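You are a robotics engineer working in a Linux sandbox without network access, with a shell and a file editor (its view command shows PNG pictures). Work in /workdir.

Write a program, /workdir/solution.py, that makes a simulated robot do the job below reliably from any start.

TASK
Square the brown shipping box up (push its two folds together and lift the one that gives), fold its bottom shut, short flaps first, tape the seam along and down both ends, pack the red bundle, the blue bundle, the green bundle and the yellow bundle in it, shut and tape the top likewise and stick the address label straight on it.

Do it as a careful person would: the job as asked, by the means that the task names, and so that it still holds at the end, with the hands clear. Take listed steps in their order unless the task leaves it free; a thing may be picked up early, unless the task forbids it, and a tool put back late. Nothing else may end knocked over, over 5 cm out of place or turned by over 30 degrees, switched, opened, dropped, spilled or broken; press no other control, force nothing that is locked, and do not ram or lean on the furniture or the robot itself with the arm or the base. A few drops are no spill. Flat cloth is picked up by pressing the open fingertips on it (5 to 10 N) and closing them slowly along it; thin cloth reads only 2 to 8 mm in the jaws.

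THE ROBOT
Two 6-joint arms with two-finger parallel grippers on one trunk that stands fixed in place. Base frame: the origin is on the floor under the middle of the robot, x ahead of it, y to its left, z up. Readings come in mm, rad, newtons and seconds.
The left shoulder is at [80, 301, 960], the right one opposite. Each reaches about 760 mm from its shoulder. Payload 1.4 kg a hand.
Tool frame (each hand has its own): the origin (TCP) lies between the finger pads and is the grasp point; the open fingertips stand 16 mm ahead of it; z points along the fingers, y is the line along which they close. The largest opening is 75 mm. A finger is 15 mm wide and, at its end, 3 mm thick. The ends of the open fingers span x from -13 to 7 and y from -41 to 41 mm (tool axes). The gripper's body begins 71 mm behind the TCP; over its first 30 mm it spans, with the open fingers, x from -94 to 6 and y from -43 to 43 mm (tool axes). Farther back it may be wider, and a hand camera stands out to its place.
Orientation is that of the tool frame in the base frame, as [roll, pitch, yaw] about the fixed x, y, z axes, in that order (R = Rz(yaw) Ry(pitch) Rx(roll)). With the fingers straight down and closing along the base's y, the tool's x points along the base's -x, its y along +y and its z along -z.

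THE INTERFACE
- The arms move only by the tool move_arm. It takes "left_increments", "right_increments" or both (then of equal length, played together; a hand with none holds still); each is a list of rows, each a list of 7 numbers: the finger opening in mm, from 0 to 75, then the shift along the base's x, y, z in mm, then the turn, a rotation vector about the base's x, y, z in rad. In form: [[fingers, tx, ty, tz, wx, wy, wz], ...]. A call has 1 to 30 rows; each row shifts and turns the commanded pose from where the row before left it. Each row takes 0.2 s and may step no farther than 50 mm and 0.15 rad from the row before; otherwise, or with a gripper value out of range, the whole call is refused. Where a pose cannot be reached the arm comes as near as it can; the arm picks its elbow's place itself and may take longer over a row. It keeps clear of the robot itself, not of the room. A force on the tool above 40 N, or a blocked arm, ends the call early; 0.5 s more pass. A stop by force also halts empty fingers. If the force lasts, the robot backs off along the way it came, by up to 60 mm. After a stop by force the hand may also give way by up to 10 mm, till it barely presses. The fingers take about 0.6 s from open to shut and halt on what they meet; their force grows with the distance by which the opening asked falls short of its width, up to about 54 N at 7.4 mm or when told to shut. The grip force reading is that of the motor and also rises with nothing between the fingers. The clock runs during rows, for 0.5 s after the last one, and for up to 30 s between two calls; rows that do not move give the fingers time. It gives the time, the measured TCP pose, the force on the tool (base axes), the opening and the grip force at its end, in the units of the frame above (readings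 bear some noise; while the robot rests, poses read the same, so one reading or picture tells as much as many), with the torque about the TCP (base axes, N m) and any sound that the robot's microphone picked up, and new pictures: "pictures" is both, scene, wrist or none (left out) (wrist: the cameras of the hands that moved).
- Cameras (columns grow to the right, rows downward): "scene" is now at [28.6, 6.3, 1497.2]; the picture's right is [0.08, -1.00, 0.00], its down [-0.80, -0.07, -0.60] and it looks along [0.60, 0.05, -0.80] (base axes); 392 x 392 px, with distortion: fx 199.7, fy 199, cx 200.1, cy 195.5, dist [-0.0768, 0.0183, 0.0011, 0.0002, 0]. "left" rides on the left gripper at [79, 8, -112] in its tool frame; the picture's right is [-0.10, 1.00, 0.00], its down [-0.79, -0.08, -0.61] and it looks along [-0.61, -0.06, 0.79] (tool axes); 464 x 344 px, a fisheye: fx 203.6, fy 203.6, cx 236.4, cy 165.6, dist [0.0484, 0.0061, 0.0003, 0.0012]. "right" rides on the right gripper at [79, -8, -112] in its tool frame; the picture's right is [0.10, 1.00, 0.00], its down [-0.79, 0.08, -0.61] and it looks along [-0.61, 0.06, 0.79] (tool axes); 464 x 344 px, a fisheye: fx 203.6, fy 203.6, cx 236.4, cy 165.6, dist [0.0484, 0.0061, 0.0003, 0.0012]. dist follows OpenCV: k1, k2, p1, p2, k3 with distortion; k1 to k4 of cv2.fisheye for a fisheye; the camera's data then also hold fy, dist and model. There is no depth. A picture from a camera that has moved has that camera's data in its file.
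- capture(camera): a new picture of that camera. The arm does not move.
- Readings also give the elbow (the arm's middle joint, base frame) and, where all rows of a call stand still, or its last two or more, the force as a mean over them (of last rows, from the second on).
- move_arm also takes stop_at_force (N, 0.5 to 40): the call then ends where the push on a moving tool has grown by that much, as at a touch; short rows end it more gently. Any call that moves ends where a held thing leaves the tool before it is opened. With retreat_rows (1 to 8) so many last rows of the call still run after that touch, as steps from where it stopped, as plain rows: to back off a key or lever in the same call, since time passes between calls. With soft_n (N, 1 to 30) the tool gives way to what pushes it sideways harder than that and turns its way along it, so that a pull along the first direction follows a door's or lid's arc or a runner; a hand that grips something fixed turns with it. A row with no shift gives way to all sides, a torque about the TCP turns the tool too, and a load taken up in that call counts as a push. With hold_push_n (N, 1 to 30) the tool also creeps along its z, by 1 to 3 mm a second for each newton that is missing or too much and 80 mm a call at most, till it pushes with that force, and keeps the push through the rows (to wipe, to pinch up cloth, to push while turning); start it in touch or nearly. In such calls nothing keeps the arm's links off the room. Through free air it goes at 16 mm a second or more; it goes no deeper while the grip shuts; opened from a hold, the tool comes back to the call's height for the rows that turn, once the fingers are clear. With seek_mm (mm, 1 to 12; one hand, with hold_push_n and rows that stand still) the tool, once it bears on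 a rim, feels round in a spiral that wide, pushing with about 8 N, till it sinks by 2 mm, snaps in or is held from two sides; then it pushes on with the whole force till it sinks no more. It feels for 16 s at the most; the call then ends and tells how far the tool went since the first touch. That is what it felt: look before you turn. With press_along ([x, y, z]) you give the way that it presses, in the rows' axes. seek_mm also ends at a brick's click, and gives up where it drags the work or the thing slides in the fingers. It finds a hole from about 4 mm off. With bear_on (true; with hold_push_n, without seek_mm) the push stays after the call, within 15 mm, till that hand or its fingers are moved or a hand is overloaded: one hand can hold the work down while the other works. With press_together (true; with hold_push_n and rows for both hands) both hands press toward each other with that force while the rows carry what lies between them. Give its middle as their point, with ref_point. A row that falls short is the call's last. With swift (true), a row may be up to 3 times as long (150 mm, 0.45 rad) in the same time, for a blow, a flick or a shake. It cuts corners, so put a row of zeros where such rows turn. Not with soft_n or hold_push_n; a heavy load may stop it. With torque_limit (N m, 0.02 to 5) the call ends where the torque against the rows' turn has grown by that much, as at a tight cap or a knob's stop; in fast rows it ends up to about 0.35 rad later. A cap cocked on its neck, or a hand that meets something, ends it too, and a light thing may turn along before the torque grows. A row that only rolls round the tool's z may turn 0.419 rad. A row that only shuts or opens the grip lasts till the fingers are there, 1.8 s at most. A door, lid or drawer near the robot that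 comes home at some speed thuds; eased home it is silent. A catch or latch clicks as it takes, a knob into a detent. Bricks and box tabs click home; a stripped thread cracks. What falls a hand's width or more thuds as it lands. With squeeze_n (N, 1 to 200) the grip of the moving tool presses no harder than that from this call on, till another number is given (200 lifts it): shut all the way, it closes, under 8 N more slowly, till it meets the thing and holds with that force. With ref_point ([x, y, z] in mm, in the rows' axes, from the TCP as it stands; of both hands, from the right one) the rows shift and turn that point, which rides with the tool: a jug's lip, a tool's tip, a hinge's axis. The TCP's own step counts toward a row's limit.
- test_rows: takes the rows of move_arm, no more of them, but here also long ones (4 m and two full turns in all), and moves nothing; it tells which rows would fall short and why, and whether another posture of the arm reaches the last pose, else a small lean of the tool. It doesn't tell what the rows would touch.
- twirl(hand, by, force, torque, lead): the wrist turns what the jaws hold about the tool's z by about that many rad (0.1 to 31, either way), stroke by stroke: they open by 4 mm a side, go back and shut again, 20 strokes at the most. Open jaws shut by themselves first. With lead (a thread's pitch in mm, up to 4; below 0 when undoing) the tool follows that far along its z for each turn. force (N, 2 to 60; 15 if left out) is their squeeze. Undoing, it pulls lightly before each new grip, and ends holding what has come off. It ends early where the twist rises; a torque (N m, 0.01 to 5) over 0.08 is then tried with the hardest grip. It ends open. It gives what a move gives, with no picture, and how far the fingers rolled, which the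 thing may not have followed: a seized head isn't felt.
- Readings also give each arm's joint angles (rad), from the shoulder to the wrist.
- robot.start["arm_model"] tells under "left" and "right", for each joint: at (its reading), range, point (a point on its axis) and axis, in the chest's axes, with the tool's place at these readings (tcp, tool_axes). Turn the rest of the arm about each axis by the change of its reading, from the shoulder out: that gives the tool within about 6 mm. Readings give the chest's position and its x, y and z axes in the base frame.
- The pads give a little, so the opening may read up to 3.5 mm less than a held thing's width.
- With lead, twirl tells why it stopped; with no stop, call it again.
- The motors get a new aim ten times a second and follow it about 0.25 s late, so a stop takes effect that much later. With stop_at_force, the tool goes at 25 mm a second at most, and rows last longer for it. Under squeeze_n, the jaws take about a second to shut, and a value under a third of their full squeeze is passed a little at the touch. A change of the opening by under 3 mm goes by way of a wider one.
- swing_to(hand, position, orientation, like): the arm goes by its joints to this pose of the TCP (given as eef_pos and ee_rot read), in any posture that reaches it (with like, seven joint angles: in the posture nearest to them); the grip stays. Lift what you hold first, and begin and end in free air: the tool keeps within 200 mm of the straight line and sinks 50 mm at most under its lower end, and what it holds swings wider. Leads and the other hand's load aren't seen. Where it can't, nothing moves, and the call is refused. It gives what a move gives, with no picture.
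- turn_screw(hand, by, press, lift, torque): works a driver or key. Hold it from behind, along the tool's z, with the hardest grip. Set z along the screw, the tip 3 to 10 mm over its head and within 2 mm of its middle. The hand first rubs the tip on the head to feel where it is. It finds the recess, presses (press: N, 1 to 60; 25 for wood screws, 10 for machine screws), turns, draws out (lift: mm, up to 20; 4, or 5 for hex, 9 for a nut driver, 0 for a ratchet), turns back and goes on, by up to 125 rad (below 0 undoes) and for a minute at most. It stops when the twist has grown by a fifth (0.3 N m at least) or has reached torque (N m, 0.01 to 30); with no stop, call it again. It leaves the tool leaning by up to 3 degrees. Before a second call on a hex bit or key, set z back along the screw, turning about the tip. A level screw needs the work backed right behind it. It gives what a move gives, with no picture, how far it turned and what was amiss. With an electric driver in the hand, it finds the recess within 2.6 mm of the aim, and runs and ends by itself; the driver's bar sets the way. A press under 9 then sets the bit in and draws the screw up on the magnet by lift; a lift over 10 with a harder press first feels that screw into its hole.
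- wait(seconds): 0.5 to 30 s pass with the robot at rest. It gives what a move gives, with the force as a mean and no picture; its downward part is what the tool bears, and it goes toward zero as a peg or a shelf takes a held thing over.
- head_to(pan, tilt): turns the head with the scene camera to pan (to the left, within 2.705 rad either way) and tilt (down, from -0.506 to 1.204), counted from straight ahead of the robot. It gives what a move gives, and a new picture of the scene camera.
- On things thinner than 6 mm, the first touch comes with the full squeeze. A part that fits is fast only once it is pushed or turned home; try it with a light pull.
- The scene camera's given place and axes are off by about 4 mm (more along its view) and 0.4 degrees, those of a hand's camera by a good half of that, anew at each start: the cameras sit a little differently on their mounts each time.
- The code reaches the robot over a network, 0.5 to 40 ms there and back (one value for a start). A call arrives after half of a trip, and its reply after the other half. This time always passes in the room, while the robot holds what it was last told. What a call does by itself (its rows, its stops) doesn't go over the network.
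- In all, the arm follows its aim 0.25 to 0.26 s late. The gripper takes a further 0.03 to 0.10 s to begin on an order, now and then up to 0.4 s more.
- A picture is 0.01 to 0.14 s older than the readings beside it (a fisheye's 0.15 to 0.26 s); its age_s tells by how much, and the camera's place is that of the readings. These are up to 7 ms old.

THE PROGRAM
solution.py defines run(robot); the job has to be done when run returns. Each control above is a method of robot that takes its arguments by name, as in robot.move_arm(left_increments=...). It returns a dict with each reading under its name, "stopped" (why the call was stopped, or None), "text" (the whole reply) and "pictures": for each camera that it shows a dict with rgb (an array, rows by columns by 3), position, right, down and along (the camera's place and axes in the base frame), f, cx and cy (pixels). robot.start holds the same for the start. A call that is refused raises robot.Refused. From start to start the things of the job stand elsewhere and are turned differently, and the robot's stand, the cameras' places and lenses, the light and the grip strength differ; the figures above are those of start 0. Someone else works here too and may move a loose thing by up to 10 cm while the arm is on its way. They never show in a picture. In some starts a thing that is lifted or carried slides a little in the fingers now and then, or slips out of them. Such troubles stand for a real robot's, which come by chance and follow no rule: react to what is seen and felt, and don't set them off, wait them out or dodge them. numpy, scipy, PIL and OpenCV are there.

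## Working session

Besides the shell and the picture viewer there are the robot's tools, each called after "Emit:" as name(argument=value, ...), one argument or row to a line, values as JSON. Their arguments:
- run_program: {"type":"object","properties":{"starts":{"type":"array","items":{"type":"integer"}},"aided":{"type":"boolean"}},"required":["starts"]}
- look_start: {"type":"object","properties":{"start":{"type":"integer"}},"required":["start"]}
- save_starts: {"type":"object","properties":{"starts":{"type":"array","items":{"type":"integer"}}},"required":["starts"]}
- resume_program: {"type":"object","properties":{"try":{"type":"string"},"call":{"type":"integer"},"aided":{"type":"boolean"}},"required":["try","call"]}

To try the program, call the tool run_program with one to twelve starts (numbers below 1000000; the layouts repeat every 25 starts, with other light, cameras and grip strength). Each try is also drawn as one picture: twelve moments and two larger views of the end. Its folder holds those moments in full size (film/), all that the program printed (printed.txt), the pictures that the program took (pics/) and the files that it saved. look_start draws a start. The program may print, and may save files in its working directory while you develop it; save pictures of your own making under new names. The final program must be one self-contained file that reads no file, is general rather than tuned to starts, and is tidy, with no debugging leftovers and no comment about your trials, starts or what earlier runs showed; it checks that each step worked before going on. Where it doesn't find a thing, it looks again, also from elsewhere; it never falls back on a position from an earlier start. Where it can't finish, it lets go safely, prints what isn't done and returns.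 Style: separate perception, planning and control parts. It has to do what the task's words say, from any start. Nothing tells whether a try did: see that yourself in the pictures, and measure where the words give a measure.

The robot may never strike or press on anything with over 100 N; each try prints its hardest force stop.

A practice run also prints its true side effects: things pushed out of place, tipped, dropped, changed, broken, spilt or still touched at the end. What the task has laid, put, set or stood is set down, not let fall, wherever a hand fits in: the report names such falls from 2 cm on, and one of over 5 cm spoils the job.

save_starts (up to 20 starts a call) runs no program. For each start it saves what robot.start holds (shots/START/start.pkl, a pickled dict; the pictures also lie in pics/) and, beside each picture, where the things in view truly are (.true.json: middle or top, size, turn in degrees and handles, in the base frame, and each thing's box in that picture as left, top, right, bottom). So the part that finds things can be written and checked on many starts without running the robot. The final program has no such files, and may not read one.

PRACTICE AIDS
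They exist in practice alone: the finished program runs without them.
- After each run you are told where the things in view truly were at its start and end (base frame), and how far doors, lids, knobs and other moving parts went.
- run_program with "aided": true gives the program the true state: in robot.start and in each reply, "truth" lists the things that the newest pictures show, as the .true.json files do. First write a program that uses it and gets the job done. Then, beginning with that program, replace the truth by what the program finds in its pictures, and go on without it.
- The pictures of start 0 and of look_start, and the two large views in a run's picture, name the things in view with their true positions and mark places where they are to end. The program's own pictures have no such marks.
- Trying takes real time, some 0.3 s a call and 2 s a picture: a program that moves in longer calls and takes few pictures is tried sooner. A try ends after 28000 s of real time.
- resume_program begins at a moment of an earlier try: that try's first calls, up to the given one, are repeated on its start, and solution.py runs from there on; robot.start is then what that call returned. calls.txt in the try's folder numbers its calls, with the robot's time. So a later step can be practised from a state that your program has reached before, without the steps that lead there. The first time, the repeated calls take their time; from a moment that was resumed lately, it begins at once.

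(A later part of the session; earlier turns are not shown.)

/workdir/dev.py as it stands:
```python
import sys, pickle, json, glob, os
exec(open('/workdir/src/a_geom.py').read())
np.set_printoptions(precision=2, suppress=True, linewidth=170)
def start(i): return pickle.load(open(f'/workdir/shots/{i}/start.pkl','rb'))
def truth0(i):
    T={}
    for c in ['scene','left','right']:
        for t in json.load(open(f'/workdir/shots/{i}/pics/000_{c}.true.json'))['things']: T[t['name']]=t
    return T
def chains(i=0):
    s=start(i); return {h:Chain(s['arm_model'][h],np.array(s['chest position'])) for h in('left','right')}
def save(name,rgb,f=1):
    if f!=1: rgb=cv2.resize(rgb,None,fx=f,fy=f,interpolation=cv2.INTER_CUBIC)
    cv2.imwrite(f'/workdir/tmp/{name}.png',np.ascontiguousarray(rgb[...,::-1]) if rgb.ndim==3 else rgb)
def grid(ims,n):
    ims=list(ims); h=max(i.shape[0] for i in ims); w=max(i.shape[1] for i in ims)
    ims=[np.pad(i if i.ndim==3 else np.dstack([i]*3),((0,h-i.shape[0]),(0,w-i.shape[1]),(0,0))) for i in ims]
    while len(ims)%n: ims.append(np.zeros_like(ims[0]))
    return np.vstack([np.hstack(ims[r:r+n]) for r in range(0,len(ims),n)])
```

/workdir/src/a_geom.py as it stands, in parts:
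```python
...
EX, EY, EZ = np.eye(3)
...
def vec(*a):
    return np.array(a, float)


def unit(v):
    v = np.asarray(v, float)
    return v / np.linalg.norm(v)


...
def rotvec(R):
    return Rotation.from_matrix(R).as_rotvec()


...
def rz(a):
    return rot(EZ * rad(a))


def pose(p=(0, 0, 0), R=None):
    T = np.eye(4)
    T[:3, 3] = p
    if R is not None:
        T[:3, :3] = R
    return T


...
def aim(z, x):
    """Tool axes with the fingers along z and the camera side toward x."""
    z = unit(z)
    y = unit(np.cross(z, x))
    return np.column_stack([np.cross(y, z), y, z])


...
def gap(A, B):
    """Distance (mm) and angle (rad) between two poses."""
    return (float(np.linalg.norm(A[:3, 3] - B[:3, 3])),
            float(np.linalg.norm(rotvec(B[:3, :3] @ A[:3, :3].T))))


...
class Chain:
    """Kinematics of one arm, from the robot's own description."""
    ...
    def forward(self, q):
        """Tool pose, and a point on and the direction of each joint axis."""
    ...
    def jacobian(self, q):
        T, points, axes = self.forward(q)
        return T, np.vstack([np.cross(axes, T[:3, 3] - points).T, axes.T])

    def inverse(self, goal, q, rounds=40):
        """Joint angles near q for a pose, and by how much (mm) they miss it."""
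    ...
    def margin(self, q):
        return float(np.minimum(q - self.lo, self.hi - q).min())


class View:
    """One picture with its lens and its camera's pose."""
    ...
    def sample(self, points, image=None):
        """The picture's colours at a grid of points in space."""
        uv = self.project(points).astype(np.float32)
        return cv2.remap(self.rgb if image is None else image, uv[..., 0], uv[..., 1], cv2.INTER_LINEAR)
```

View /workdir/tmp/a.png

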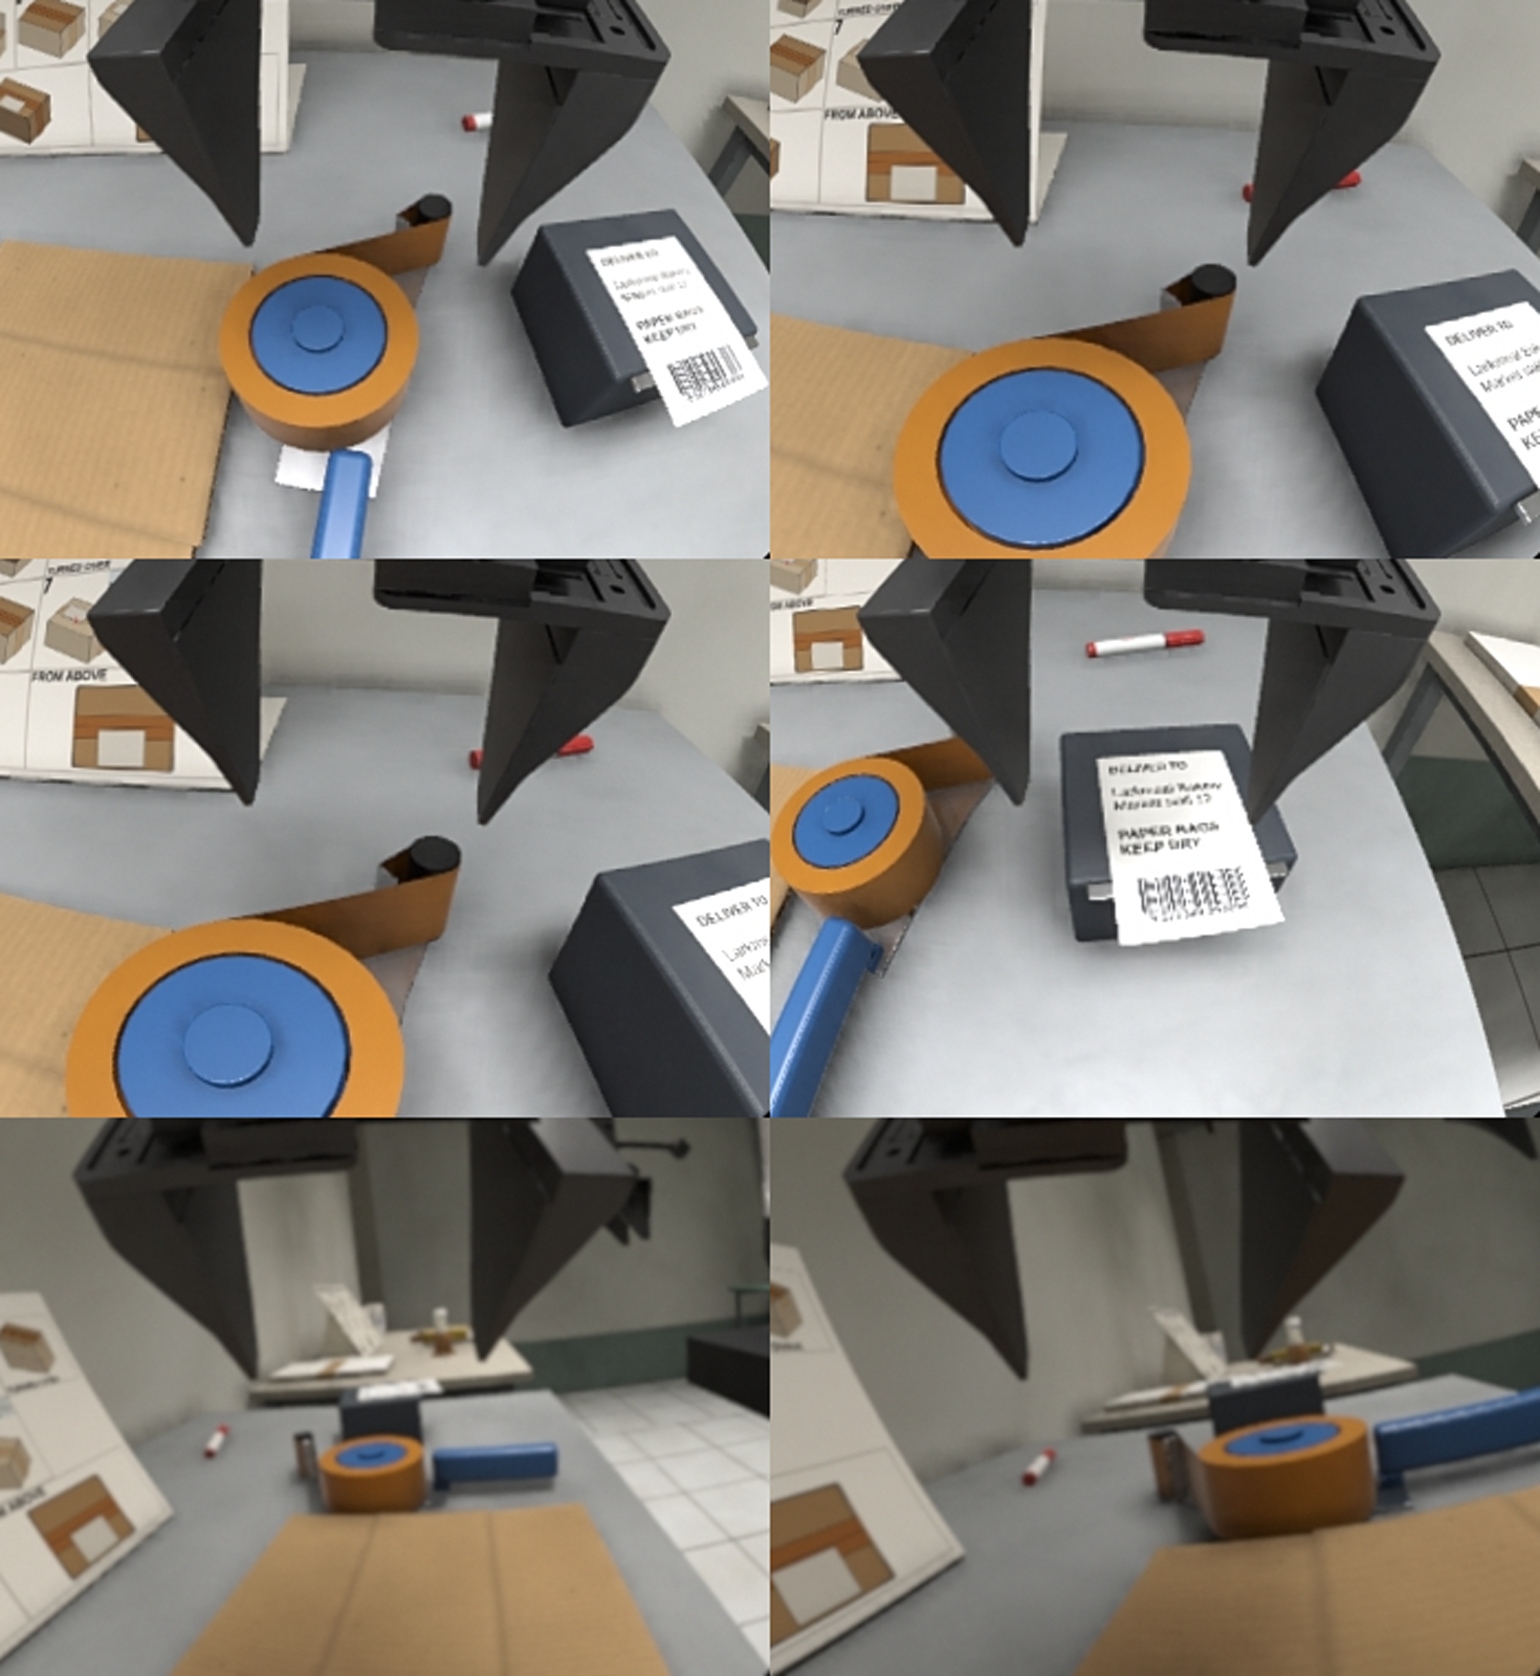

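View /workdir/runs/002_start0/film.png

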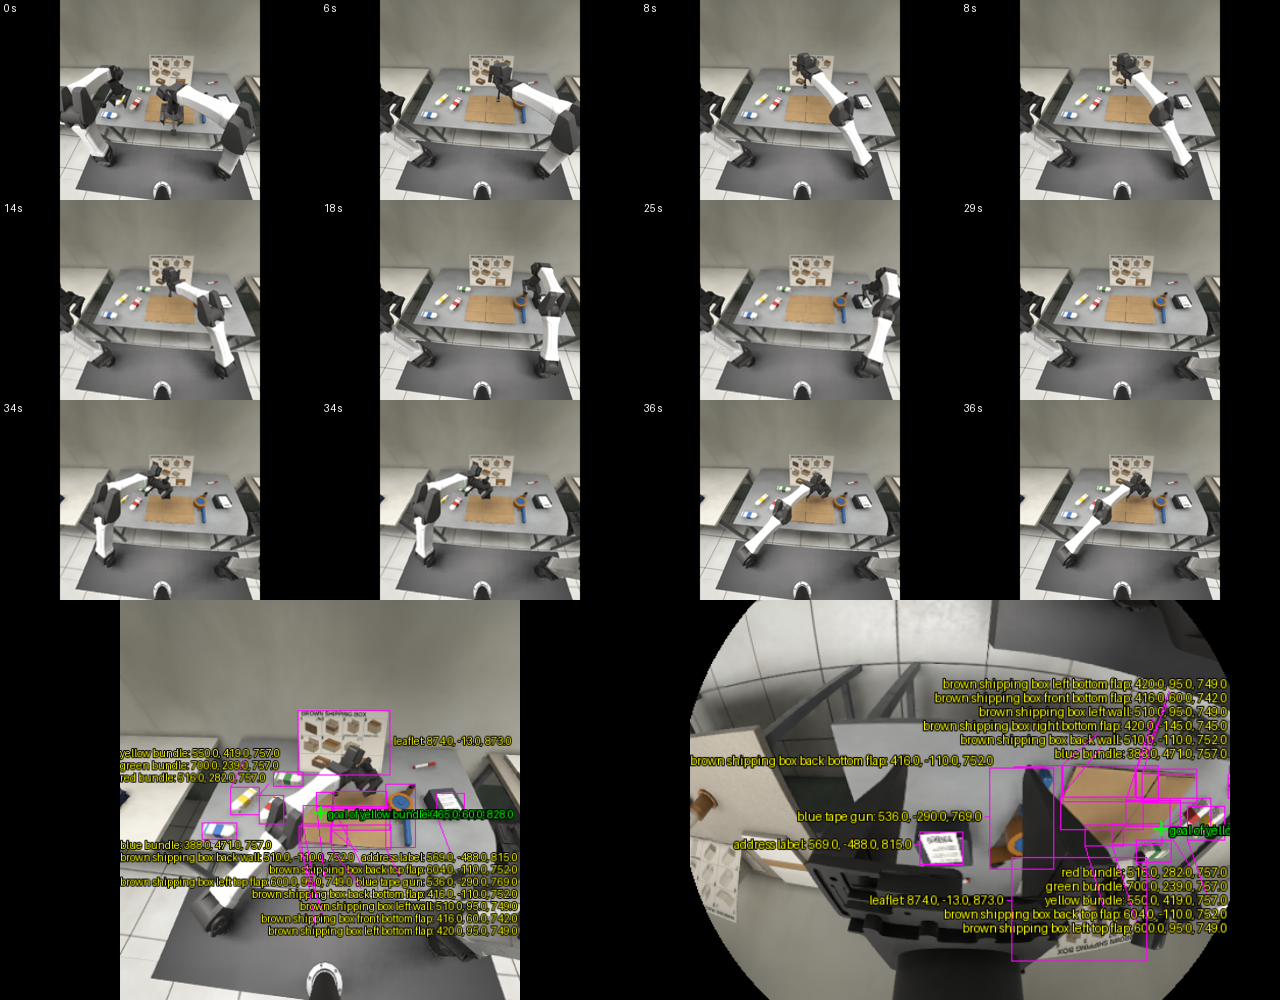

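```bash
cd /workdir; cat >> dev.py <<'E'
def ortho(v,x0,x1,y0,y1,z,res=1.0,step=50):
    X,Y=np.meshgrid(np.arange(x1,x0,-res),np.arange(y1,y0,-res),indexing='ij')
    im=v.sample(np.dstack([X,Y,X*0+z])).copy(); o=im.copy()
    for x in range(int(np.ceil(x0/step))*step,int(x1),step):
        r=int((x1-x)/res); cv2.line(o,(0,r),(im.shape[1],r),(0,255,255))
    for y in range(int(np.ceil(y0/step))*step,int(y1),step):
        c=int((y1-y)/res); cv2.line(o,(c,0),(c,im.shape[0]),(0,255,255))
    im=cv2.addWeighted(im,.8,o,.2,0)
    for x in range(int(np.ceil(x0/step))*step,int(x1),step): cv2.putText(im,str(x),(2,int((x1-x)/res)+4),0,.35,(255,255,0))
    for y in range(int(np.ceil(y0/step))*step,int(y1),step): cv2.putText(im,str(y),(int((y1-y)/res)-14,10),0,.35,(255,255,0))
    return im
E
python3 - <<'E'
exec(open('/workdir/dev.py').read())
L=pickle.load(open('runs/002_start0/log.pkl','rb'))
ims=[ortho(View(L[i]['pictures'][c]),370,720,-370,-210,z,0.4,20) for i,c,z in ((13,'scene',790),(7,'right',794),(7,'right',742),(9,'right',794))]
save('a',grid(ims,4))
E
```

```text
(no output)
```

View /workdir/tmp/a.png

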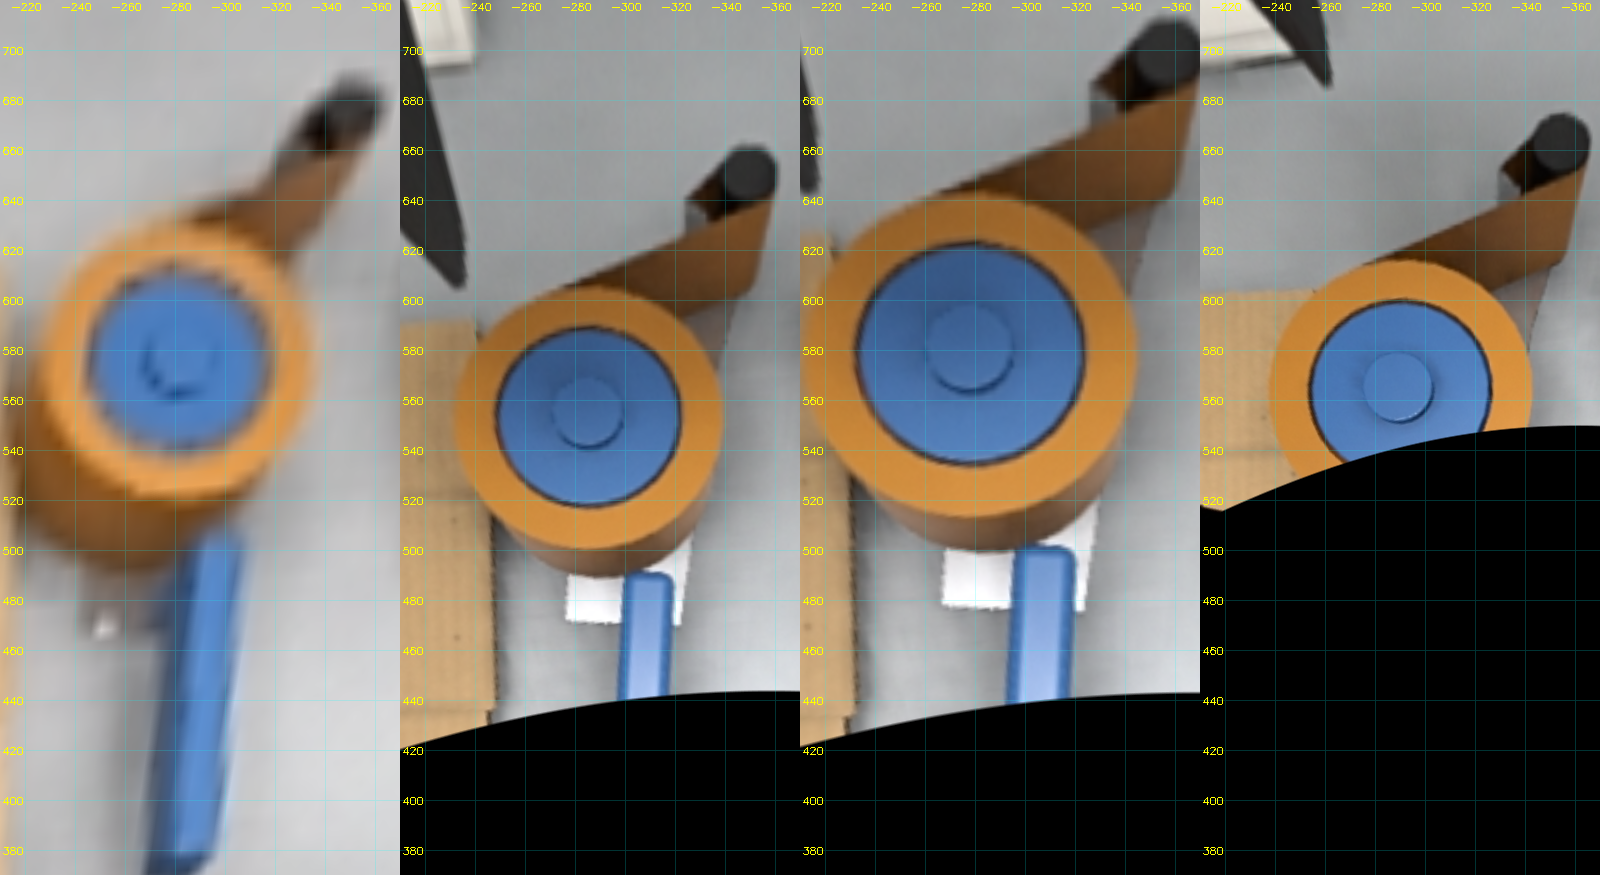

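```bash
cd /workdir
cat > exp/rig0.py <<'E'
import pickle
np.set_printoptions(precision=1, suppress=True, linewidth=170)
HANDS=('left','right')
DOWN=aim(-EZ,-EX)
LOG=[]
class Arm:
    def __init__(s,name,r):
        s.name=name; s.chain=Chain(MODEL[name],vec(0,0,960)); s.read(r); s.cmd=s.T.copy(); s.qc=s.q.copy(); s.grip=min(75,r[name+'_grip_width'])
    def read(s,r):
        h=s.name
        s.T=pose(r[h+'_eef_pos'],Rotation.from_euler('xyz',r[h+'_ee_rot']).as_matrix())
        s.q=np.array(r[h+'_joint angles'])[Chain.USED]; s.F=np.array(r.get(h+'_mean force',r[h+'_ft_force'])); s.width=r[h+'_grip_width']
class Rig:
    def __init__(s,robot):
        s.robot=robot; s.arms={h:Arm(h,robot.start) for h in HANDS}; s.r=robot.start; s.truth={}; s.note(robot.start)
    def note(s,r):
        for t in r.get('truth',[]): s.truth[t['name'].replace('brown shipping box','').strip() or 'box']=t
        if 'left_eef_pos' in r:
            for a in s.arms.values(): a.read(r)
        LOG.append(dict(r,cmd={h:(a.cmd.copy(),a.qc.copy(),a.grip) for h,a in s.arms.items()}))
    def play(s,paths,still=0,**kw):
        n=max(len(p) for p in paths.values())+still; rows={}
        for h,p in paths.items():
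            a=s.arms[h]; rows[h]=[]
            for i in range(n):
                T=p[min(i,len(p)-1)]
                rows[h].append([a.grip,*(T[:3,3]-a.cmd[:3,3]),*rotvec(T[:3,:3]@a.cmd[:3,:3].T)]); a.cmd=T; a.qc,_=a.chain.inverse(T,a.qc)
        for i in range(0,n,30):
            k=dict(kw)
            if i+30<n: k.pop('pictures',None)
            r=s.robot.move_arm(**{h+'_increments':v[i:i+30] for h,v in rows.items()},**k); s.note(r)
            for l in r['text'].split('\n'):
                if 'reach' in l or 'sound' in l or 'heard' in l: print('   !',l)
            if r['stopped']: print('   STOP',r['stopped']); break
        return r
    def joints(s,goals,**kw):
        n=1
        for h,q in goals.items():
            a=s.arms[h]; Ts=[a.chain.forward(a.qc+(q-a.qc)*t)[0] for t in np.linspace(0,1,11)]
            g=np.array([gap(A,B) for A,B in zip(Ts,Ts[1:])]).max(0)*10; n=max(n,int(max(g[0]/40,g[1]/.13))+1)
        return s.play({h:[s.arms[h].chain.forward(s.arms[h].qc+(q-s.arms[h].qc)*(i+1)/n)[0] for i in range(n)] for h,q in goals.items()},**kw)
E
python3 - <<'E'
exec(open('/workdir/dev.py').read())
open('exp/model.py','w').write('MODEL='+repr(start(0)['arm_model'])+'\n')
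E
cat > exp/e2.py <<'E'
def run(robot):
    g=Rig(robot); rng=np.random.default_rng(1)
    park={h:g.arms[h].chain.inverse(pose((200,560*sg,1000),rz(50*sg)@DOWN),g.arms[h].q)[0] for h,sg in(('left',1),('right',-1))}
    g.joints(park,pictures='both')
    for p,t in((0,1.0),(.4,.8),(-.4,.8),(0,.9)): g.note(robot.head_to(pan=p,tilt=t))
    for h,sg in(('left',1),('right',-1)):
        a=g.arms[h]; k=0
        while k<26:
            p=vec(rng.uniform(250,520),sg*rng.uniform(-120,400),rng.uniform(880,1100))
            look=vec(rng.uniform(450,750),rng.uniform(-100,100),rng.uniform(740,850))
            z=unit(look-p)
            R=aim(z,-EZ-.3*EX)@rz(rng.uniform(-110,110))
            q,e=a.chain.inverse(pose(p,R),vec(0.3,.5,1.5,.5,1.57,0),100)
            if e>1 or a.chain.margin(q)<.12 or q[2]<.55 or q[2]>2.5 or abs(q[4]-1.57)>1.2: continue
            Ts=[a.chain.forward(a.qc+(q-a.qc)*t)[0] for t in np.linspace(0,1,11)]
            if min(T[2,3] for T in Ts)<860 or max(T[0,3] for T in Ts)>570: continue
            k+=1
            g.joints({h:q},still=3,pictures='wrist')
            print(h,(a.qc-a.q)*1000,a.F)
        g.joints({h:park[h]})
    pickle.dump(LOG,open('log.pkl','wb'))
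E
cat src/a_geom.py exp/model.py exp/rig0.py exp/e2.py > solution.py
```

```text
(no output)
```

Emit:
run_program(
  starts=[0,2,6],
  aided=true,
)

```text
start 0: the program ran to its end; ended at 208 s after 59 calls; force stops 0; side effects: none; picture: runs/003_start0/film.png
truly, at the start (base frame, mm): red bundle middle [516.0, 282.0, 757.0], turned -23.0 degrees; brown shipping box inside top [465.0, 60.0, 828.0], turned -90.0 degrees; blue bundle middle [388.0, 471.0, 757.0], turned 88.0 degrees; green bundle middle [700.0, 239.0, 757.0], turned 84.0 degrees; yellow bundle middle [550.0, 419.0, 757.0], turned -30.0 degrees; address label middle [569.0, -488.0, 815.0], turned -80.0 degrees; brown shipping box back bottom flap middle [416.0, -110.0, 752.0], turned to 0.0 degrees (shut 90.0, open 0.0); brown shipping box front bottom flap middle [416.0, 60.0, 742.0], turned to 0.0 degrees (shut 90.0, open 0.0); brown shipping box left bottom flap middle [420.0, 95.0, 749.0], turned to 0.0 degrees (shut 90.0, open 0.0); brown shipping box back wall middle [510.0, -110.0, 752.0], turned to 178.0 degrees (shut 90.0, open 0.0); brown shipping box left wall middle [510.0, 95.0, 749.0], turned to 2.0 degrees (shut 90.0, open 0.0); brown shipping box left top flap middle [600.0, 95.0, 749.0], turned to 0.0 degrees (shut 90.0, open 0.0); brown shipping box back top flap middle [604.0, -110.0, 752.0], turned to 0.0 degrees (shut 90.0, open 0.0); blue tape gun middle [536.0, -290.0, 769.0], turned -5.0 degrees
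truly, at the end (base frame, mm): brown shipping box middle [510.0, 60.0, 742.0], turned -90.0 degrees; red bundle middle [516.0, 282.0, 757.0], turned -23.0 degrees; brown shipping box inside top [465.0, 60.0, 828.0], turned -90.0 degrees; blue bundle middle [388.0, 471.0, 757.0], turned 88.0 degrees; green bundle middle [700.0, 239.0, 757.0], turned 84.0 degrees; yellow bundle middle [550.0, 419.0, 757.0], turned -30.0 degrees; address label middle [569.0, -488.0, 815.0], turned -80.0 degrees
truly, parts that move: brown shipping box back bottom flap turns from 90 (shut) to 0 (open) degrees: 0 at the start, 0 to 0 on the way, 0 at the end; brown shipping box front bottom flap turns from 90 (shut) to 0 (open) degrees: 0 at the start, 0 to 0 on the way, 0 at the end; brown shipping box left bottom flap turns from 90 (shut) to 0 (open) degrees: 0 at the start, 0 to 0 on the way, 0 at the end; brown shipping box back wall turns from 90 (shut) to 0 (open) degrees: 178 at the start, 178 to 178 on the way, 178 at the end; brown shipping box left wall turns from 90 (shut) to 0 (open) degrees: 2 at the start, 2 to 2 on the way, 2 at the end; brown shipping box left top flap turns from 90 (shut) to 0 (open) degrees: 0 at the start, 0 to 0 on the way, 0 at the end; brown shipping box back top flap turns from 90 (shut) to 0 (open) degrees: 0 at the start, 0 to 0 on the way, 0 at the end; brown shipping box front top flap turns from 90 (shut) to 0 (open) degrees: 0 at the start, 0 to 0 on the way, 0 at the end
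.  1.4]
left [ -7.7  16.   -9.9   2.6 -21.6  10.5] [-2.8 -3.3 -1.7]
left [ 16.3  -8.8  15.6 -20.7  20.3  10.7] [1.1 1.1 1.8]
left [ -7.    5.9  12.2  -9.5 -16.8   8.9] [0.2 0.2 1.3]
left [  9.   -4.3 -13.   -8.4  18.  -12.7] [ 0.   1.1 -2. ]
left [ -4.4   8.2  15.8 -17.8 -11.3  14.8] [-0.2 -0.1  1.6]
left [ 17.3  -4.1 -14.5   7.4  19.7  18. ] [-0.1  0.3 -1.8]
left [12.  15.2  3.2 -3.8 13.8 11.6] [0.9 0.9 1.9]
left [  6.5  19.4  -9.9   2.   15.3 -15.5] [-1.7  5.1 -1.8]
left [  1.8  18.7  17.1   0.3 -15.6  -4.8] [ 0.  -0.3  1.1]
left [  4.8  -5.4  12.7 -20.4   7.    6.7] [2.5 0.4 1.2]
left [  3.2  15.8 -13.9   7.5  22.  -12. ] [ 0.   3.4 -1.4]
left [ -4.6  24.6 -31.7  26.   -9.3  16.5] [-3.3  3.7 -2.6]
left [ -4.7 -12.9  18.2 -23.9 -11.  -15.6] [ 0.9 -2.3  1.4]
left [  0.5  25.9 -26.5  12.5 -19.    7.8] [-3.8 -1.8 -0.1]
left [  0.7 -11.  -13.1   3.1  14.2 -13.2] [-0.8  1.4 -1.6]
left [ -9.4 -27.9  18.2  -9.7 -16.5   4.4] [ 2.8  1.2 -0.7]
right [ -0.4 -23.2  15.5 -17.8   9.7   8.4] [3.1 2.1 1.4]
right [-10.9 -10.6  18.  -24.3 -15.4  -9.7] [2.3 0.9 0.7]
right [  3.7  10.9 -12.6 -16.3   9.1 -13.6] [-2.1 -2.5 -0.6]
right [ -6.4  20.6 -22.7  15.1  -8.2  -6.3] [-3.5 -0.5 -3. ]
right [  1.3  20.8  13.5 -21.8  14.9   6.3] [0.3 0.7 1.3]
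right [ -7.1 -13.3  -7.7   7.8  -8.6  -9.1] [-0.6  0.5 -1.8]
right [  5.1  17.3 -21.6  15.8  13.8  13.9] [-0.4 -3.6 -2.9]
right [ -8.3  -5.6   7.1  -8.3 -15.5  -8.2] [ 1.9 -0.6  2. ]
right [ 6.  22.7  4.6 -6.6 17.9 14.3] [ 0.  -0.1  1.5]
right [ -3.5 -11.8  20.2 -20.4  -5.9  11.6] [1.1 2.3 1.3]
right [-11.9  11.6 -20.2  17.2 -19.3 -18.9] [-2.9  0.9 -1.9]
right [  3.1  24.5 -23.9 -20.8  14.6 -11.3] [-2.2 -3.6  0.5]
right [-19.1  -7.9  20.1  15.2 -20.2   5.1] [1.6 1.3 2.1]
right [  1.3  16.6 -11.2   3.2  20.6 -13.1] [-1.1 -5.4  0. ]
right [ -8.8 -22.6  15.2  -3.9 -15.2  13.2] [1.2 4.5 1. ]
right [ -6.5 -28.1  21.8 -15.   -6.8  15.9] [3.3 2.9 1.2]
right [  9.7  15.4  15.2 -15.2  18.6  -6.6] [ 0.4 -0.1  1.5]
right [ -8.4  16.1 -19.9 -10.1 -11.7  -8.6] [-3.4 -2.5 -0.3]
right [ -5.6 -20.2  17.1 -27.8 -16.1  -1.6] [ 3.5 -0.2 -0.9]
right [ -8.6  13.9 -12.7  13.1 -18.1   6.6] [-2.4  2.6  0.5]
right [ 2.1  5.  11.   4.2 14.4 -5.9] [-5.3 -3.9 -3.6]
right [ -1.7 -25.5  27.  -25.1  -3.8  -4.1] [2.5 2.  0. ]
right [ -6.3  12.8  14.9 -12.3 -16.5  15.3] [ 0.1 -0.3  1.9]
right [  7.8   7.6  14.9 -13.5  -7.3  -7.7] [ 0.3 -0.8  1.9]
right [  4.3 -14.  -16.6   8.8  14.2  14.5] [-0.8 -0.9 -1.8]
right [  6.8  21.6 -22.9  11.5  17.9  -5.2] [-2.  -5.1 -1.8]

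start 2: the program ran to its end; ended at 207 s after 59 calls; force stops 0; side effects: none; picture: runs/003_start2/film.png
truly, at the start (base frame, mm): red bundle middle [523.0, 386.0, 757.0], turned -17.0 degrees; brown shipping box inside top [391.0, 93.0, 828.0], turned -97.0 degrees; blue bundle middle [322.0, 364.0, 757.0], turned 124.0 degrees; green bundle middle [534.0, 267.0, 757.0], turned 179.0 degrees; yellow bundle middle [424.0, 489.0, 757.0], turned 170.0 degrees; address label middle [500.0, -427.0, 815.0], turned -103.0 degrees; blue tape gun middle [436.0, -279.0, 769.0], turned -1.0 degrees; label feeder middle [525.0, -433.0, 777.0], turned -103.0 degrees; brown shipping box right bottom flap middle [322.0, -106.0, 745.0], turned to -0.0 degrees (shut 90.0, open 0.0); brown shipping box right wall middle [411.0, -116.0, 745.0], turned to 2.0 degrees (shut 90.0, open 0.0); brown shipping box back bottom flap middle [322.0, -70.0, 752.0], turned to 0.0 degrees (shut 90.0, open 0.0); brown shipping box back wall middle [416.0, -81.0, 752.0], turned to 178.0 degrees (shut 90.0, open 0.0); brown shipping box back top flap middle [509.0, -92.0, 752.0], turned to 0.0 degrees (shut 90.0, open 0.0)
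truly, at the end (base frame, mm): brown shipping box middle [435.0, 88.0, 742.0], turned -97.0 degrees; red bundle middle [523.0, 386.0, 757.0], turned -17.0 degrees; brown shipping box inside top [391.0, 93.0, 828.0], turned -97.0 degrees; blue bundle middle [322.0, 364.0, 757.0], turned 124.0 degrees; green bundle middle [534.0, 267.0, 757.0], turned 179.0 degrees; yellow bundle middle [424.0, 489.0, 757.0], turned 170.0 degrees; address label middle [500.0, -427.0, 815.0], turned -103.0 degrees; label feeder middle [525.0, -433.0, 777.0], turned -103.0 degrees
truly, parts that move: brown shipping box right bottom flap turns from 90 (shut) to 0 (open) degrees: -0 at the start, -0 to -0 on the way, -0 at the end; brown shipping box right wall turns from 90 (shut) to 0 (open) degrees: 2 at the start, 2 to 2 on the way, 2 at the end; brown shipping box back bottom flap turns from 90 (shut) to 0 (open) degrees: 0 at the start, 0 to 0 on the way, 0 at the end; brown shipping box back wall turns from 90 (shut) to 0 (open) degrees: 178 at the start, 178 to 178 on the way, 178 at the end; brown shipping box back top flap turns from 90 (shut) to 0 (open) degrees: 0 at the start, 0 to 0 on the way, 0 at the end; brown shipping box left bottom flap turns from 90 (shut) to 0 (open) degrees: 0 at the start, 0 to 0 on the way, 0 at the end; brown shipping box front bottom flap turns from 90 (shut) to 0 (open) degrees: 0 at the start, 0 to 0 on the way, 0 at the end; brown shipping box left wall turns from 90 (shut) to 0 (open) degrees: 2 at the start, 2 to 2 on the way, 2 at the end
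eft [ -2.7  11.   -7.9  -9.4 -23.6  23.5] [-2.8 -3.1 -2. ]
left [ 20.3 -15.8  27.6 -27.7  23.3  20.7] [1.1 1.1 2.1]
left [  4.   -2.1  30.2 -20.5 -16.8  34.9] [0.4 0.1 1.3]
left [  9.   -3.3 -20.   -8.4  14.  -14.7] [-0.6  1.2 -2.6]
left [ -1.4  17.2  10.8 -22.8 -15.3  14.8] [0.6 0.5 1.8]
left [  5.3 -10.1  -7.5   9.4  12.7   9. ] [-0.3  0.4 -2. ]
left [ 10.   27.2   3.2 -20.8  12.8   9.6] [1.1 0.3 1.6]
left [  8.5  19.4 -16.9  16.   21.3  -6.5] [-1.7  4.6 -1.5]
left [  4.8  13.7  17.1  -3.7 -20.6   2.2] [ 0.2 -0.2  1.3]
left [ 15.8  -5.4  25.7 -38.4  23.   14.7] [2.6 0.8 1.3]
left [ -3.8   8.8  -9.9   1.5  16.  -19. ] [ 0.1  3.4 -1.8]
left [ -2.6  19.6 -24.7  23.  -10.3  11.5] [-3.3  4.  -3. ]
left [ 13.3   3.1  16.2 -30.9   0.   -5.6] [ 1.4 -1.2  1.9]
left [  1.5  11.9  -8.5  -9.5 -16.   24.8] [-4.  -1.7 -0.4]
left [ -3.3 -10.  -20.1   2.1  14.2 -15.2] [-0.8  1.5 -1.9]
left [ -2.4 -23.9  21.2 -22.7 -11.5  16.4] [ 3.1  1.4 -0.7]
right [  0.6 -16.2   8.5 -22.8  16.7  11.4] [2.2 2.1 1.2]
right [  0.1 -14.6  12.  -19.3 -10.4  -2.7] [2.2 0.8 1.2]
right [  6.7  13.9 -18.6 -20.3  12.1  -9.6] [-2.5 -2.2 -0.8]
right [ -2.4  13.6 -16.7  11.1  -5.2  -6.3] [-3.9 -0.7 -3. ]
right [  1.3  20.8  20.5 -33.8  16.9   3.3] [-0.  -0.2  1.4]
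right [-11.1  -1.3 -15.7  23.8 -12.6 -14.1] [ 0.1  0.6 -0.6]
right [ 4.1 10.3 -7.6  4.8 15.8 12.9] [-0.6 -3.5 -3.1]
right [-16.3 -13.6  14.1  -3.3 -19.5 -24.2] [ 1.3 -1.1  1.6]
right [13.  22.7 -3.4 -8.6 23.9 19.3] [ 0.  -1.3  1.2]
right [-10.5  -8.8  20.2 -29.4 -12.9  -9.4] [1.2 2.2 1.4]
right [ -3.9  11.6 -15.2   8.2 -15.3  -7.9] [-2.9  0.9 -1.8]
right [  6.1  24.5 -21.9 -17.8  17.6 -11.3] [-2.4 -3.6  0.6]
right [ -8.1  -2.9  18.1  12.2 -11.2  10.1] [1.6 1.  1.6]
right [  1.3  27.6 -37.2  31.2  20.6  -4.1] [-1.2 -5.2 -0. ]
right [ -5.8 -19.6  11.2  -5.9 -13.2  14.2] [1.3 4.6 1. ]
right [ -4.5 -23.1   7.8 -15.   -7.8  15.9] [2.7 2.9 1.2]
right [  9.7  11.4  16.2 -15.2  13.6  -8.6] [ 0.5 -0.2  1.7]
right [ -7.4  11.1 -10.9 -22.1 -13.7  -9.6] [-3.4 -2.4 -0.5]
right [ -3.6 -17.2  14.1 -22.8 -11.1  -8.6] [ 3.  -0.6 -0.4]
right [ -8.6  11.9  -8.7  16.1 -15.1  -0.4] [-2.   2.   0.8]
right [  9.1  -7.   41.  -14.8  19.4  -0.9] [-4.6 -3.4 -3.1]
right [ -3.7 -26.5  20.  -23.1  -0.8  -9.1] [ 2.5  2.  -0. ]
right [ -4.3  14.8  15.9 -24.3 -16.5  16.3] [ 0.2 -0.7  1.8]
right [ 10.8   9.6  12.9 -17.5  -7.3  -7.7] [-0.2 -0.7  2.1]
right [  1.3 -20.  -15.6  16.8  14.2  12.5] [-0.4 -0.3 -1.7]
right [  6.8  24.6 -29.9  15.5  17.9  -7.2] [-2.2 -5.  -1.9]

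start 6: the program ran to its end; ended at 210 s after 59 calls; force stops 0; side effects: none; picture: runs/003_start6/film.png
truly, at the start (base frame, mm): red bundle middle [571.0, 227.0, 757.0], turned -179.0 degrees; brown shipping box inside top [415.0, 60.0, 828.0], turned -90.0 degrees; blue bundle middle [379.0, 372.0, 757.0], turned 169.0 degrees; green bundle middle [566.0, 431.0, 757.0], turned 16.0 degrees; yellow bundle middle [589.0, 305.0, 757.0], turned 177.0 degrees; address label middle [435.0, -470.0, 815.0], turned -90.0 degrees; brown shipping box back bottom flap middle [366.0, -110.0, 752.0], turned to 0.0 degrees (shut 90.0, open 0.0); brown shipping box front bottom flap middle [366.0, 60.0, 742.0], turned to 0.0 degrees (shut 90.0, open 0.0); brown shipping box left bottom flap middle [370.0, 95.0, 749.0], turned to 0.0 degrees (shut 90.0, open 0.0); brown shipping box back wall middle [460.0, -110.0, 752.0], turned to 178.0 degrees (shut 90.0, open 0.0); brown shipping box left wall middle [460.0, 95.0, 749.0], turned to 2.0 degrees (shut 90.0, open 0.0); brown shipping box back top flap middle [554.0, -110.0, 752.0], turned to 0.0 degrees (shut 90.0, open 0.0); brown shipping box front top flap middle [554.0, 60.0, 742.0], turned to 0.0 degrees (shut 90.0, open 0.0); brown shipping box left top flap middle [550.0, 95.0, 749.0], turned to 0.0 degrees (shut 90.0, open 0.0); blue tape gun middle [473.0, -326.0, 769.0], turned 2.0 degrees
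truly, at the end (base frame, mm): brown shipping box middle [460.0, 60.0, 742.0], turned -90.0 degrees; red bundle middle [571.0, 227.0, 757.0], turned -179.0 degrees; brown shipping box inside top [415.0, 60.0, 828.0], turned -90.0 degrees; blue bundle middle [379.0, 372.0, 757.0], turned 169.0 degrees; green bundle middle [566.0, 431.0, 757.0], turned 16.0 degrees; yellow bundle middle [589.0, 305.0, 757.0], turned 177.0 degrees; address label middle [435.0, -470.0, 815.0], turned -90.0 degrees; label feeder middle [461.0, -470.0, 777.0], turned -90.0 degrees; blue tape gun middle [473.0, -326.0, 769.0], turned 2.0 degrees
truly, parts that move: brown shipping box back bottom flap turns from 90 (shut) to 0 (open) degrees: 0 at the start, 0 to 0 on the way, 0 at the end; brown shipping box front bottom flap turns from 90 (shut) to 0 (open) degrees: 0 at the start, 0 to 0 on the way, 0 at the end; brown shipping box left bottom flap turns from 90 (shut) to 0 (open) degrees: 0 at the start, 0 to 0 on the way, 0 at the end; brown shipping box back wall turns from 90 (shut) to 0 (open) degrees: 178 at the start, 178 to 178 on the way, 178 at the end; brown shipping box left wall turns from 90 (shut) to 0 (open) degrees: 2 at the start, 2 to 2 on the way, 2 at the end; brown shipping box back top flap turns from 90 (shut) to 0 (open) degrees: 0 at the start, 0 to 0 on the way, 0 at the end; brown shipping box front top flap turns from 90 (shut) to 0 (open) degrees: 0 at the start, 0 to 0 on the way, 0 at the end; brown shipping box left top flap turns from 90 (shut) to 0 (open) degrees: 0 at the start, 0 to 0 on the way, 0 at the end
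   -9.9   2.6 -19.6  12.5] [-2.3 -3.1 -1.2]
left [ 11.3  -9.8  15.6 -15.7  13.3   4.7] [1.7 1.4 1.5]
left [ -5.   17.9  12.2 -14.5 -21.8   6.9] [ 0.1 -0.1  1.4]
left [  7.  -11.3 -14.  -15.4  21.   -6.7] [ 0.6 -0.2 -1.6]
left [ -6.4  10.2  24.8 -29.8 -22.3  17.8] [-0.1  0.   1.5]
left [ 12.3 -10.1 -19.5  19.4  18.7   7. ] [-0.2  0.7 -1.9]
left [  5.   20.2   5.2 -11.8  12.8   5.6] [0.8 0.3 1.7]
left [  6.5  23.4 -14.9   5.   24.3  -8.5] [-1.4  5.4 -2.1]
left [ -2.2  13.7  24.1   1.3 -22.6  -1.8] [ 0.3 -0.2  1.2]
left [ 17.8 -17.4  21.7 -24.4  23.   13.7] [2.9 0.8 1.3]
left [  7.2  24.8 -34.9  26.5  20.   -5. ] [ 0.2  3.6 -1.5]
left [ -5.6  21.6 -22.7  14.   -9.3   6.5] [-3.6  4.2 -3. ]
left [ -4.7 -17.9  23.2 -23.9 -13.  -13.6] [ 0.5 -2.2  1.7]
left [  0.5  19.9 -15.5   5.5 -21.    3.8] [-4.1 -1.6 -0.1]
left [  5.7 -29.  -11.1   0.1  21.2 -10.2] [ 0.2  0.1 -2.2]
left [ -5.4 -25.9  14.2  -5.7 -14.5   5.4] [ 3.1  1.5 -0.5]
right [  7.6 -16.2   8.5 -10.8  14.7  18.4] [3.  2.2 1.9]
right [ -8.9 -14.6  16.  -17.3 -18.4 -11.7] [2.5 0.6 0.8]
right [  6.7  19.9 -18.6 -27.3  17.1  -8.6] [-2.3 -2.5 -0.8]
right [ -7.4  21.6 -23.7  16.1 -12.2 -13.3] [-3.7 -0.5 -3. ]
right [  1.3  17.8  16.5 -19.8  18.9  12.3] [-0.   0.3  1.6]
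right [ -9.1 -13.3 -12.7  17.8 -10.6 -14.1] [-0.8  0.5 -1.6]
right [  2.1  16.3 -16.6   9.8  13.8  12.9] [-0.7 -3.  -2.2]
right [ -8.3  -8.6  20.1 -15.3 -24.5 -17.2] [ 1.4 -1.1  1.7]
right [ -1.   15.7  15.6 -20.6  16.9   8.3] [-0.3  0.1  1.7]
right [ -3.5  -6.8  18.2 -22.4  -6.9  13.6] [1.6 2.  1.4]
right [ -3.9  11.6 -26.2  26.2 -17.3 -14.9] [-3.   0.8 -2.1]
right [  1.1  22.5 -18.9 -24.8  16.6  -9.3] [-2.3 -3.9  0.9]
right [-10.1  -5.9  13.1  19.2 -15.2  10.1] [1.9 0.9 2.3]
right [  1.3  23.6 -16.2   8.2  25.6  -4.1] [-1.2 -5.6  0.1]
right [ -5.8 -29.6  24.2   5.1 -15.2   7.2] [1.2 4.3 0.6]
right [ -3.5 -24.1  18.8   2.   -9.8  17.9] [3.  3.2 1.1]
right [  9.7  20.4   8.2 -17.2  17.6  -8.6] [0.5 0.  1.7]
right [ -7.4  16.1 -19.9 -18.1 -11.7  -9.6] [-3.5 -2.5 -0.4]
right [ -7.6 -19.2  15.1 -17.8 -20.1 -18.6] [ 3.5 -0.4 -0.6]
right [ -6.6  17.9 -13.7   9.1 -24.1  10.6] [-2.6  2.7  0.5]
right [  0.1  38.  -52.   32.2  16.4  -3.9] [-5.  -3.6 -3.6]
right [ -6.7 -23.5  13.  -16.1 -10.8 -11.1] [ 2.7  1.9 -0.4]
right [ -2.3  17.8  10.9 -19.3 -19.5  13.3] [ 0.1 -0.4  1.6]
right [  5.8  23.6  10.9 -22.5 -12.3  -9.7] [ 0.2 -0.9  2.3]
right [  4.3 -16.  -22.6  25.8  16.2  14.5] [-0.4 -0.2 -1.9]
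right [  1.8  16.6 -17.9  10.5  15.9  -9.2] [-2.  -4.5 -1.7]
```

```bash
cd /workdir; python3 - <<'E'
exec(open('/workdir/dev.py').read())
C=chains(0)
for st in (0,2,6):
  L=pickle.load(open(f'runs/003_start{st}/log.pkl','rb'))
  for h in C:
    E=[];TAU=[];S=[];P=[];prev=None
    for r in L:
        if h+'_mean force' in r and h in r['pictures'] and 'scene' not in r['pictures']:
            q=np.array(r[h+'_joint angles'])[Chain.USED]; T,J=C[h].jacobian(q)
            tau=J.T@np.r_[np.array(r[h+'_mean force'])/1000,r[h+'_wrist_torque']]
            E.append(r['cmd'][h][1]-q);TAU.append(tau);S.append(r['cmd'][h][1]-prev); P.append(r['cmd'][h][0][:3,3]-r[h+'_eef_pos'])
        prev=r['cmd'][h][1]
    E,TAU,S,P=map(np.array,(E,TAU,S,P))
    print(st,h,'tau fric',np.median(TAU*np.sign(S),0),'lag',np.median(E*np.sign(S),0)*1000,'pos rms',P.std(0))
    k=[np.polyfit(TAU[:,j],E[:,j],1) for j in range(6)]
    print('   K',np.array([1/x[0] for x in k]),'res',np.array([np.std(E[:,j]-np.polyval(k[j],TAU[:,j])) for j in range(6)])*1000)
    if st==0 and h=='left':
        for e,t,s in list(zip(E,TAU,S))[:12]: print((e*1000).round(),t,s)
E
```

```text
0 left tau fric [-0.16  0.18 -0.95  0.39  0.11 -0.05] lag [ 4.7  13.82 14.23  9.4  15.44 11.65] pos rms [2.85 1.25 4.86]
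   K [-217.49  381.88  -63.43   81.95   39.79  -19.85] res [ 6.73 15.13  6.68 12.1  15.21 10.86]
[  5.  -5.   6. -12.  14.  10.] [ 0.06 -0.34 -0.97 -0.56 -0.04  0.06] [ 1.66 -0.78  0.6  -0.74  0.33  1.34]
[  5.  17. -29.  24.   9.  12.] [-0.54  0.78  1.54  0.98  0.15 -0.16] [ 0.13  0.68 -0.56  0.25  0.07  0.77]
[  9. -12.  13.   6.  -8. -13.] [-0.16 -0.3  -0.94 -0.61  0.17  0.  ] [ 0.09 -0.51  0.38  0.   -0.09 -2.13]
[ -4. -13.  18. -22. -13.  -9.] [ 0.13 -0.31 -0.93 -0.5  -0.11 -0.04] [-0.86 -0.23  0.48 -0.36 -0.86 -1.27]
[ -7.   8. -16.   4. -16.  -9.] [ 0.68  0.29  0.97  0.49 -0.09  0.1 ] [-0.31  0.27 -0.31  0.61 -0.38 -0.16]
[  6.   8. -13. -21.  11.   9.] [ 0.07  0.37  1.17  0.77  0.01 -0.09] [ 0.45 -0.   -0.02 -0.59  0.53  1.99]
[  3.  20.  17. -26.  19. -22.] [-0.02 -0.54 -0.35 -0.    0.19 -0.06] [ 1.27  0.65  0.03 -0.3   1.42 -1.12]
[ -1. -20.  -7.  -1. -15.  12.] [ 0.17  0.58  0.66  0.18  0.17 -0.07] [-1.6  -0.13 -0.56  0.68 -1.76  0.11]
[ -2.  15. -12.  -6.  20.  12.] [-0.97  0.37  1.22  1.    0.18 -0.3 ] [ 1.36  0.49 -0.35 -0.13  1.82  1.87]
[ -4. -20.  18.   9. -19. -12.] [-0.4  -0.29 -1.14 -0.83  0.06 -0.11] [-1.42 -0.5   0.44  0.27 -1.85 -1.91]
[ -8.  16. -10.   3. -22.  11.] [ 1.12  0.13  1.01  0.56  0.11 -0.03] [-0.22  0.14 -0.06  0.11 -0.33  0.42]
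[ 16.  -9.  16. -21.  20.  11.] [-0.32 -0.31 -0.79 -0.38  0.13 -0.05] [ 0.58 -0.89  0.74 -0.48  0.74  0.03]
0 right tau fric [-0.2   0.16 -0.92  0.38  0.08 -0.04] lag [ 6.36 15.77 16.05 15.02 14.79  8.86] pos rms [2.77 2.26 5.34]
   K [-142.4   307.74  -69.69   88.44   32.31  -23.42] res [ 6.15 17.14  8.43 12.36 12.96  9.96]
2 left tau fric [-0.2   0.26 -1.02  0.37  0.04 -0.05] lag [ 3.07 10.83 17.01 16.07 15.99 14.76] pos rms [3.04 2.15 5.73]
   K [-548.2  1112.03  -59.58   60.64   52.97  -15.57] res [ 7.48 14.6   9.05 14.31 15.98 13.69]
2 right tau fric [-0.23  0.23 -0.96  0.3   0.1  -0.04] lag [ 5.96 14.26 15.35 17.17 13.94  9.35] pos rms [2.75 2.32 5.67]
   K [-144.58 1064.73  -83.22  110.43   30.25  -20.46] res [ 6.69 16.66 14.3  16.93 13.17 10.14]
6 left tau fric [-0.11  0.17 -0.99  0.34  0.08 -0.04] lag [ 5.97 17.69 15.98 12.9  19.14  7.89] pos rms [2.85 1.2  6.46]
   K [ -244.11 -1542.45   -60.1     87.92    33.41   -47.48] res [ 7.05 18.37  7.94 13.2  17.66  8.94]
6 right tau fric [-0.21  0.12 -0.96  0.33  0.06 -0.05] lag [ 5.81 17.78 16.53 17.8  16.32 11.39] pos rms [3.11 2.49 5.46]
   K [-250.92  238.29  -56.99   92.48   33.81  -21.57] res [ 5.34 18.85  7.05 16.91 15.53 11.53]
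```

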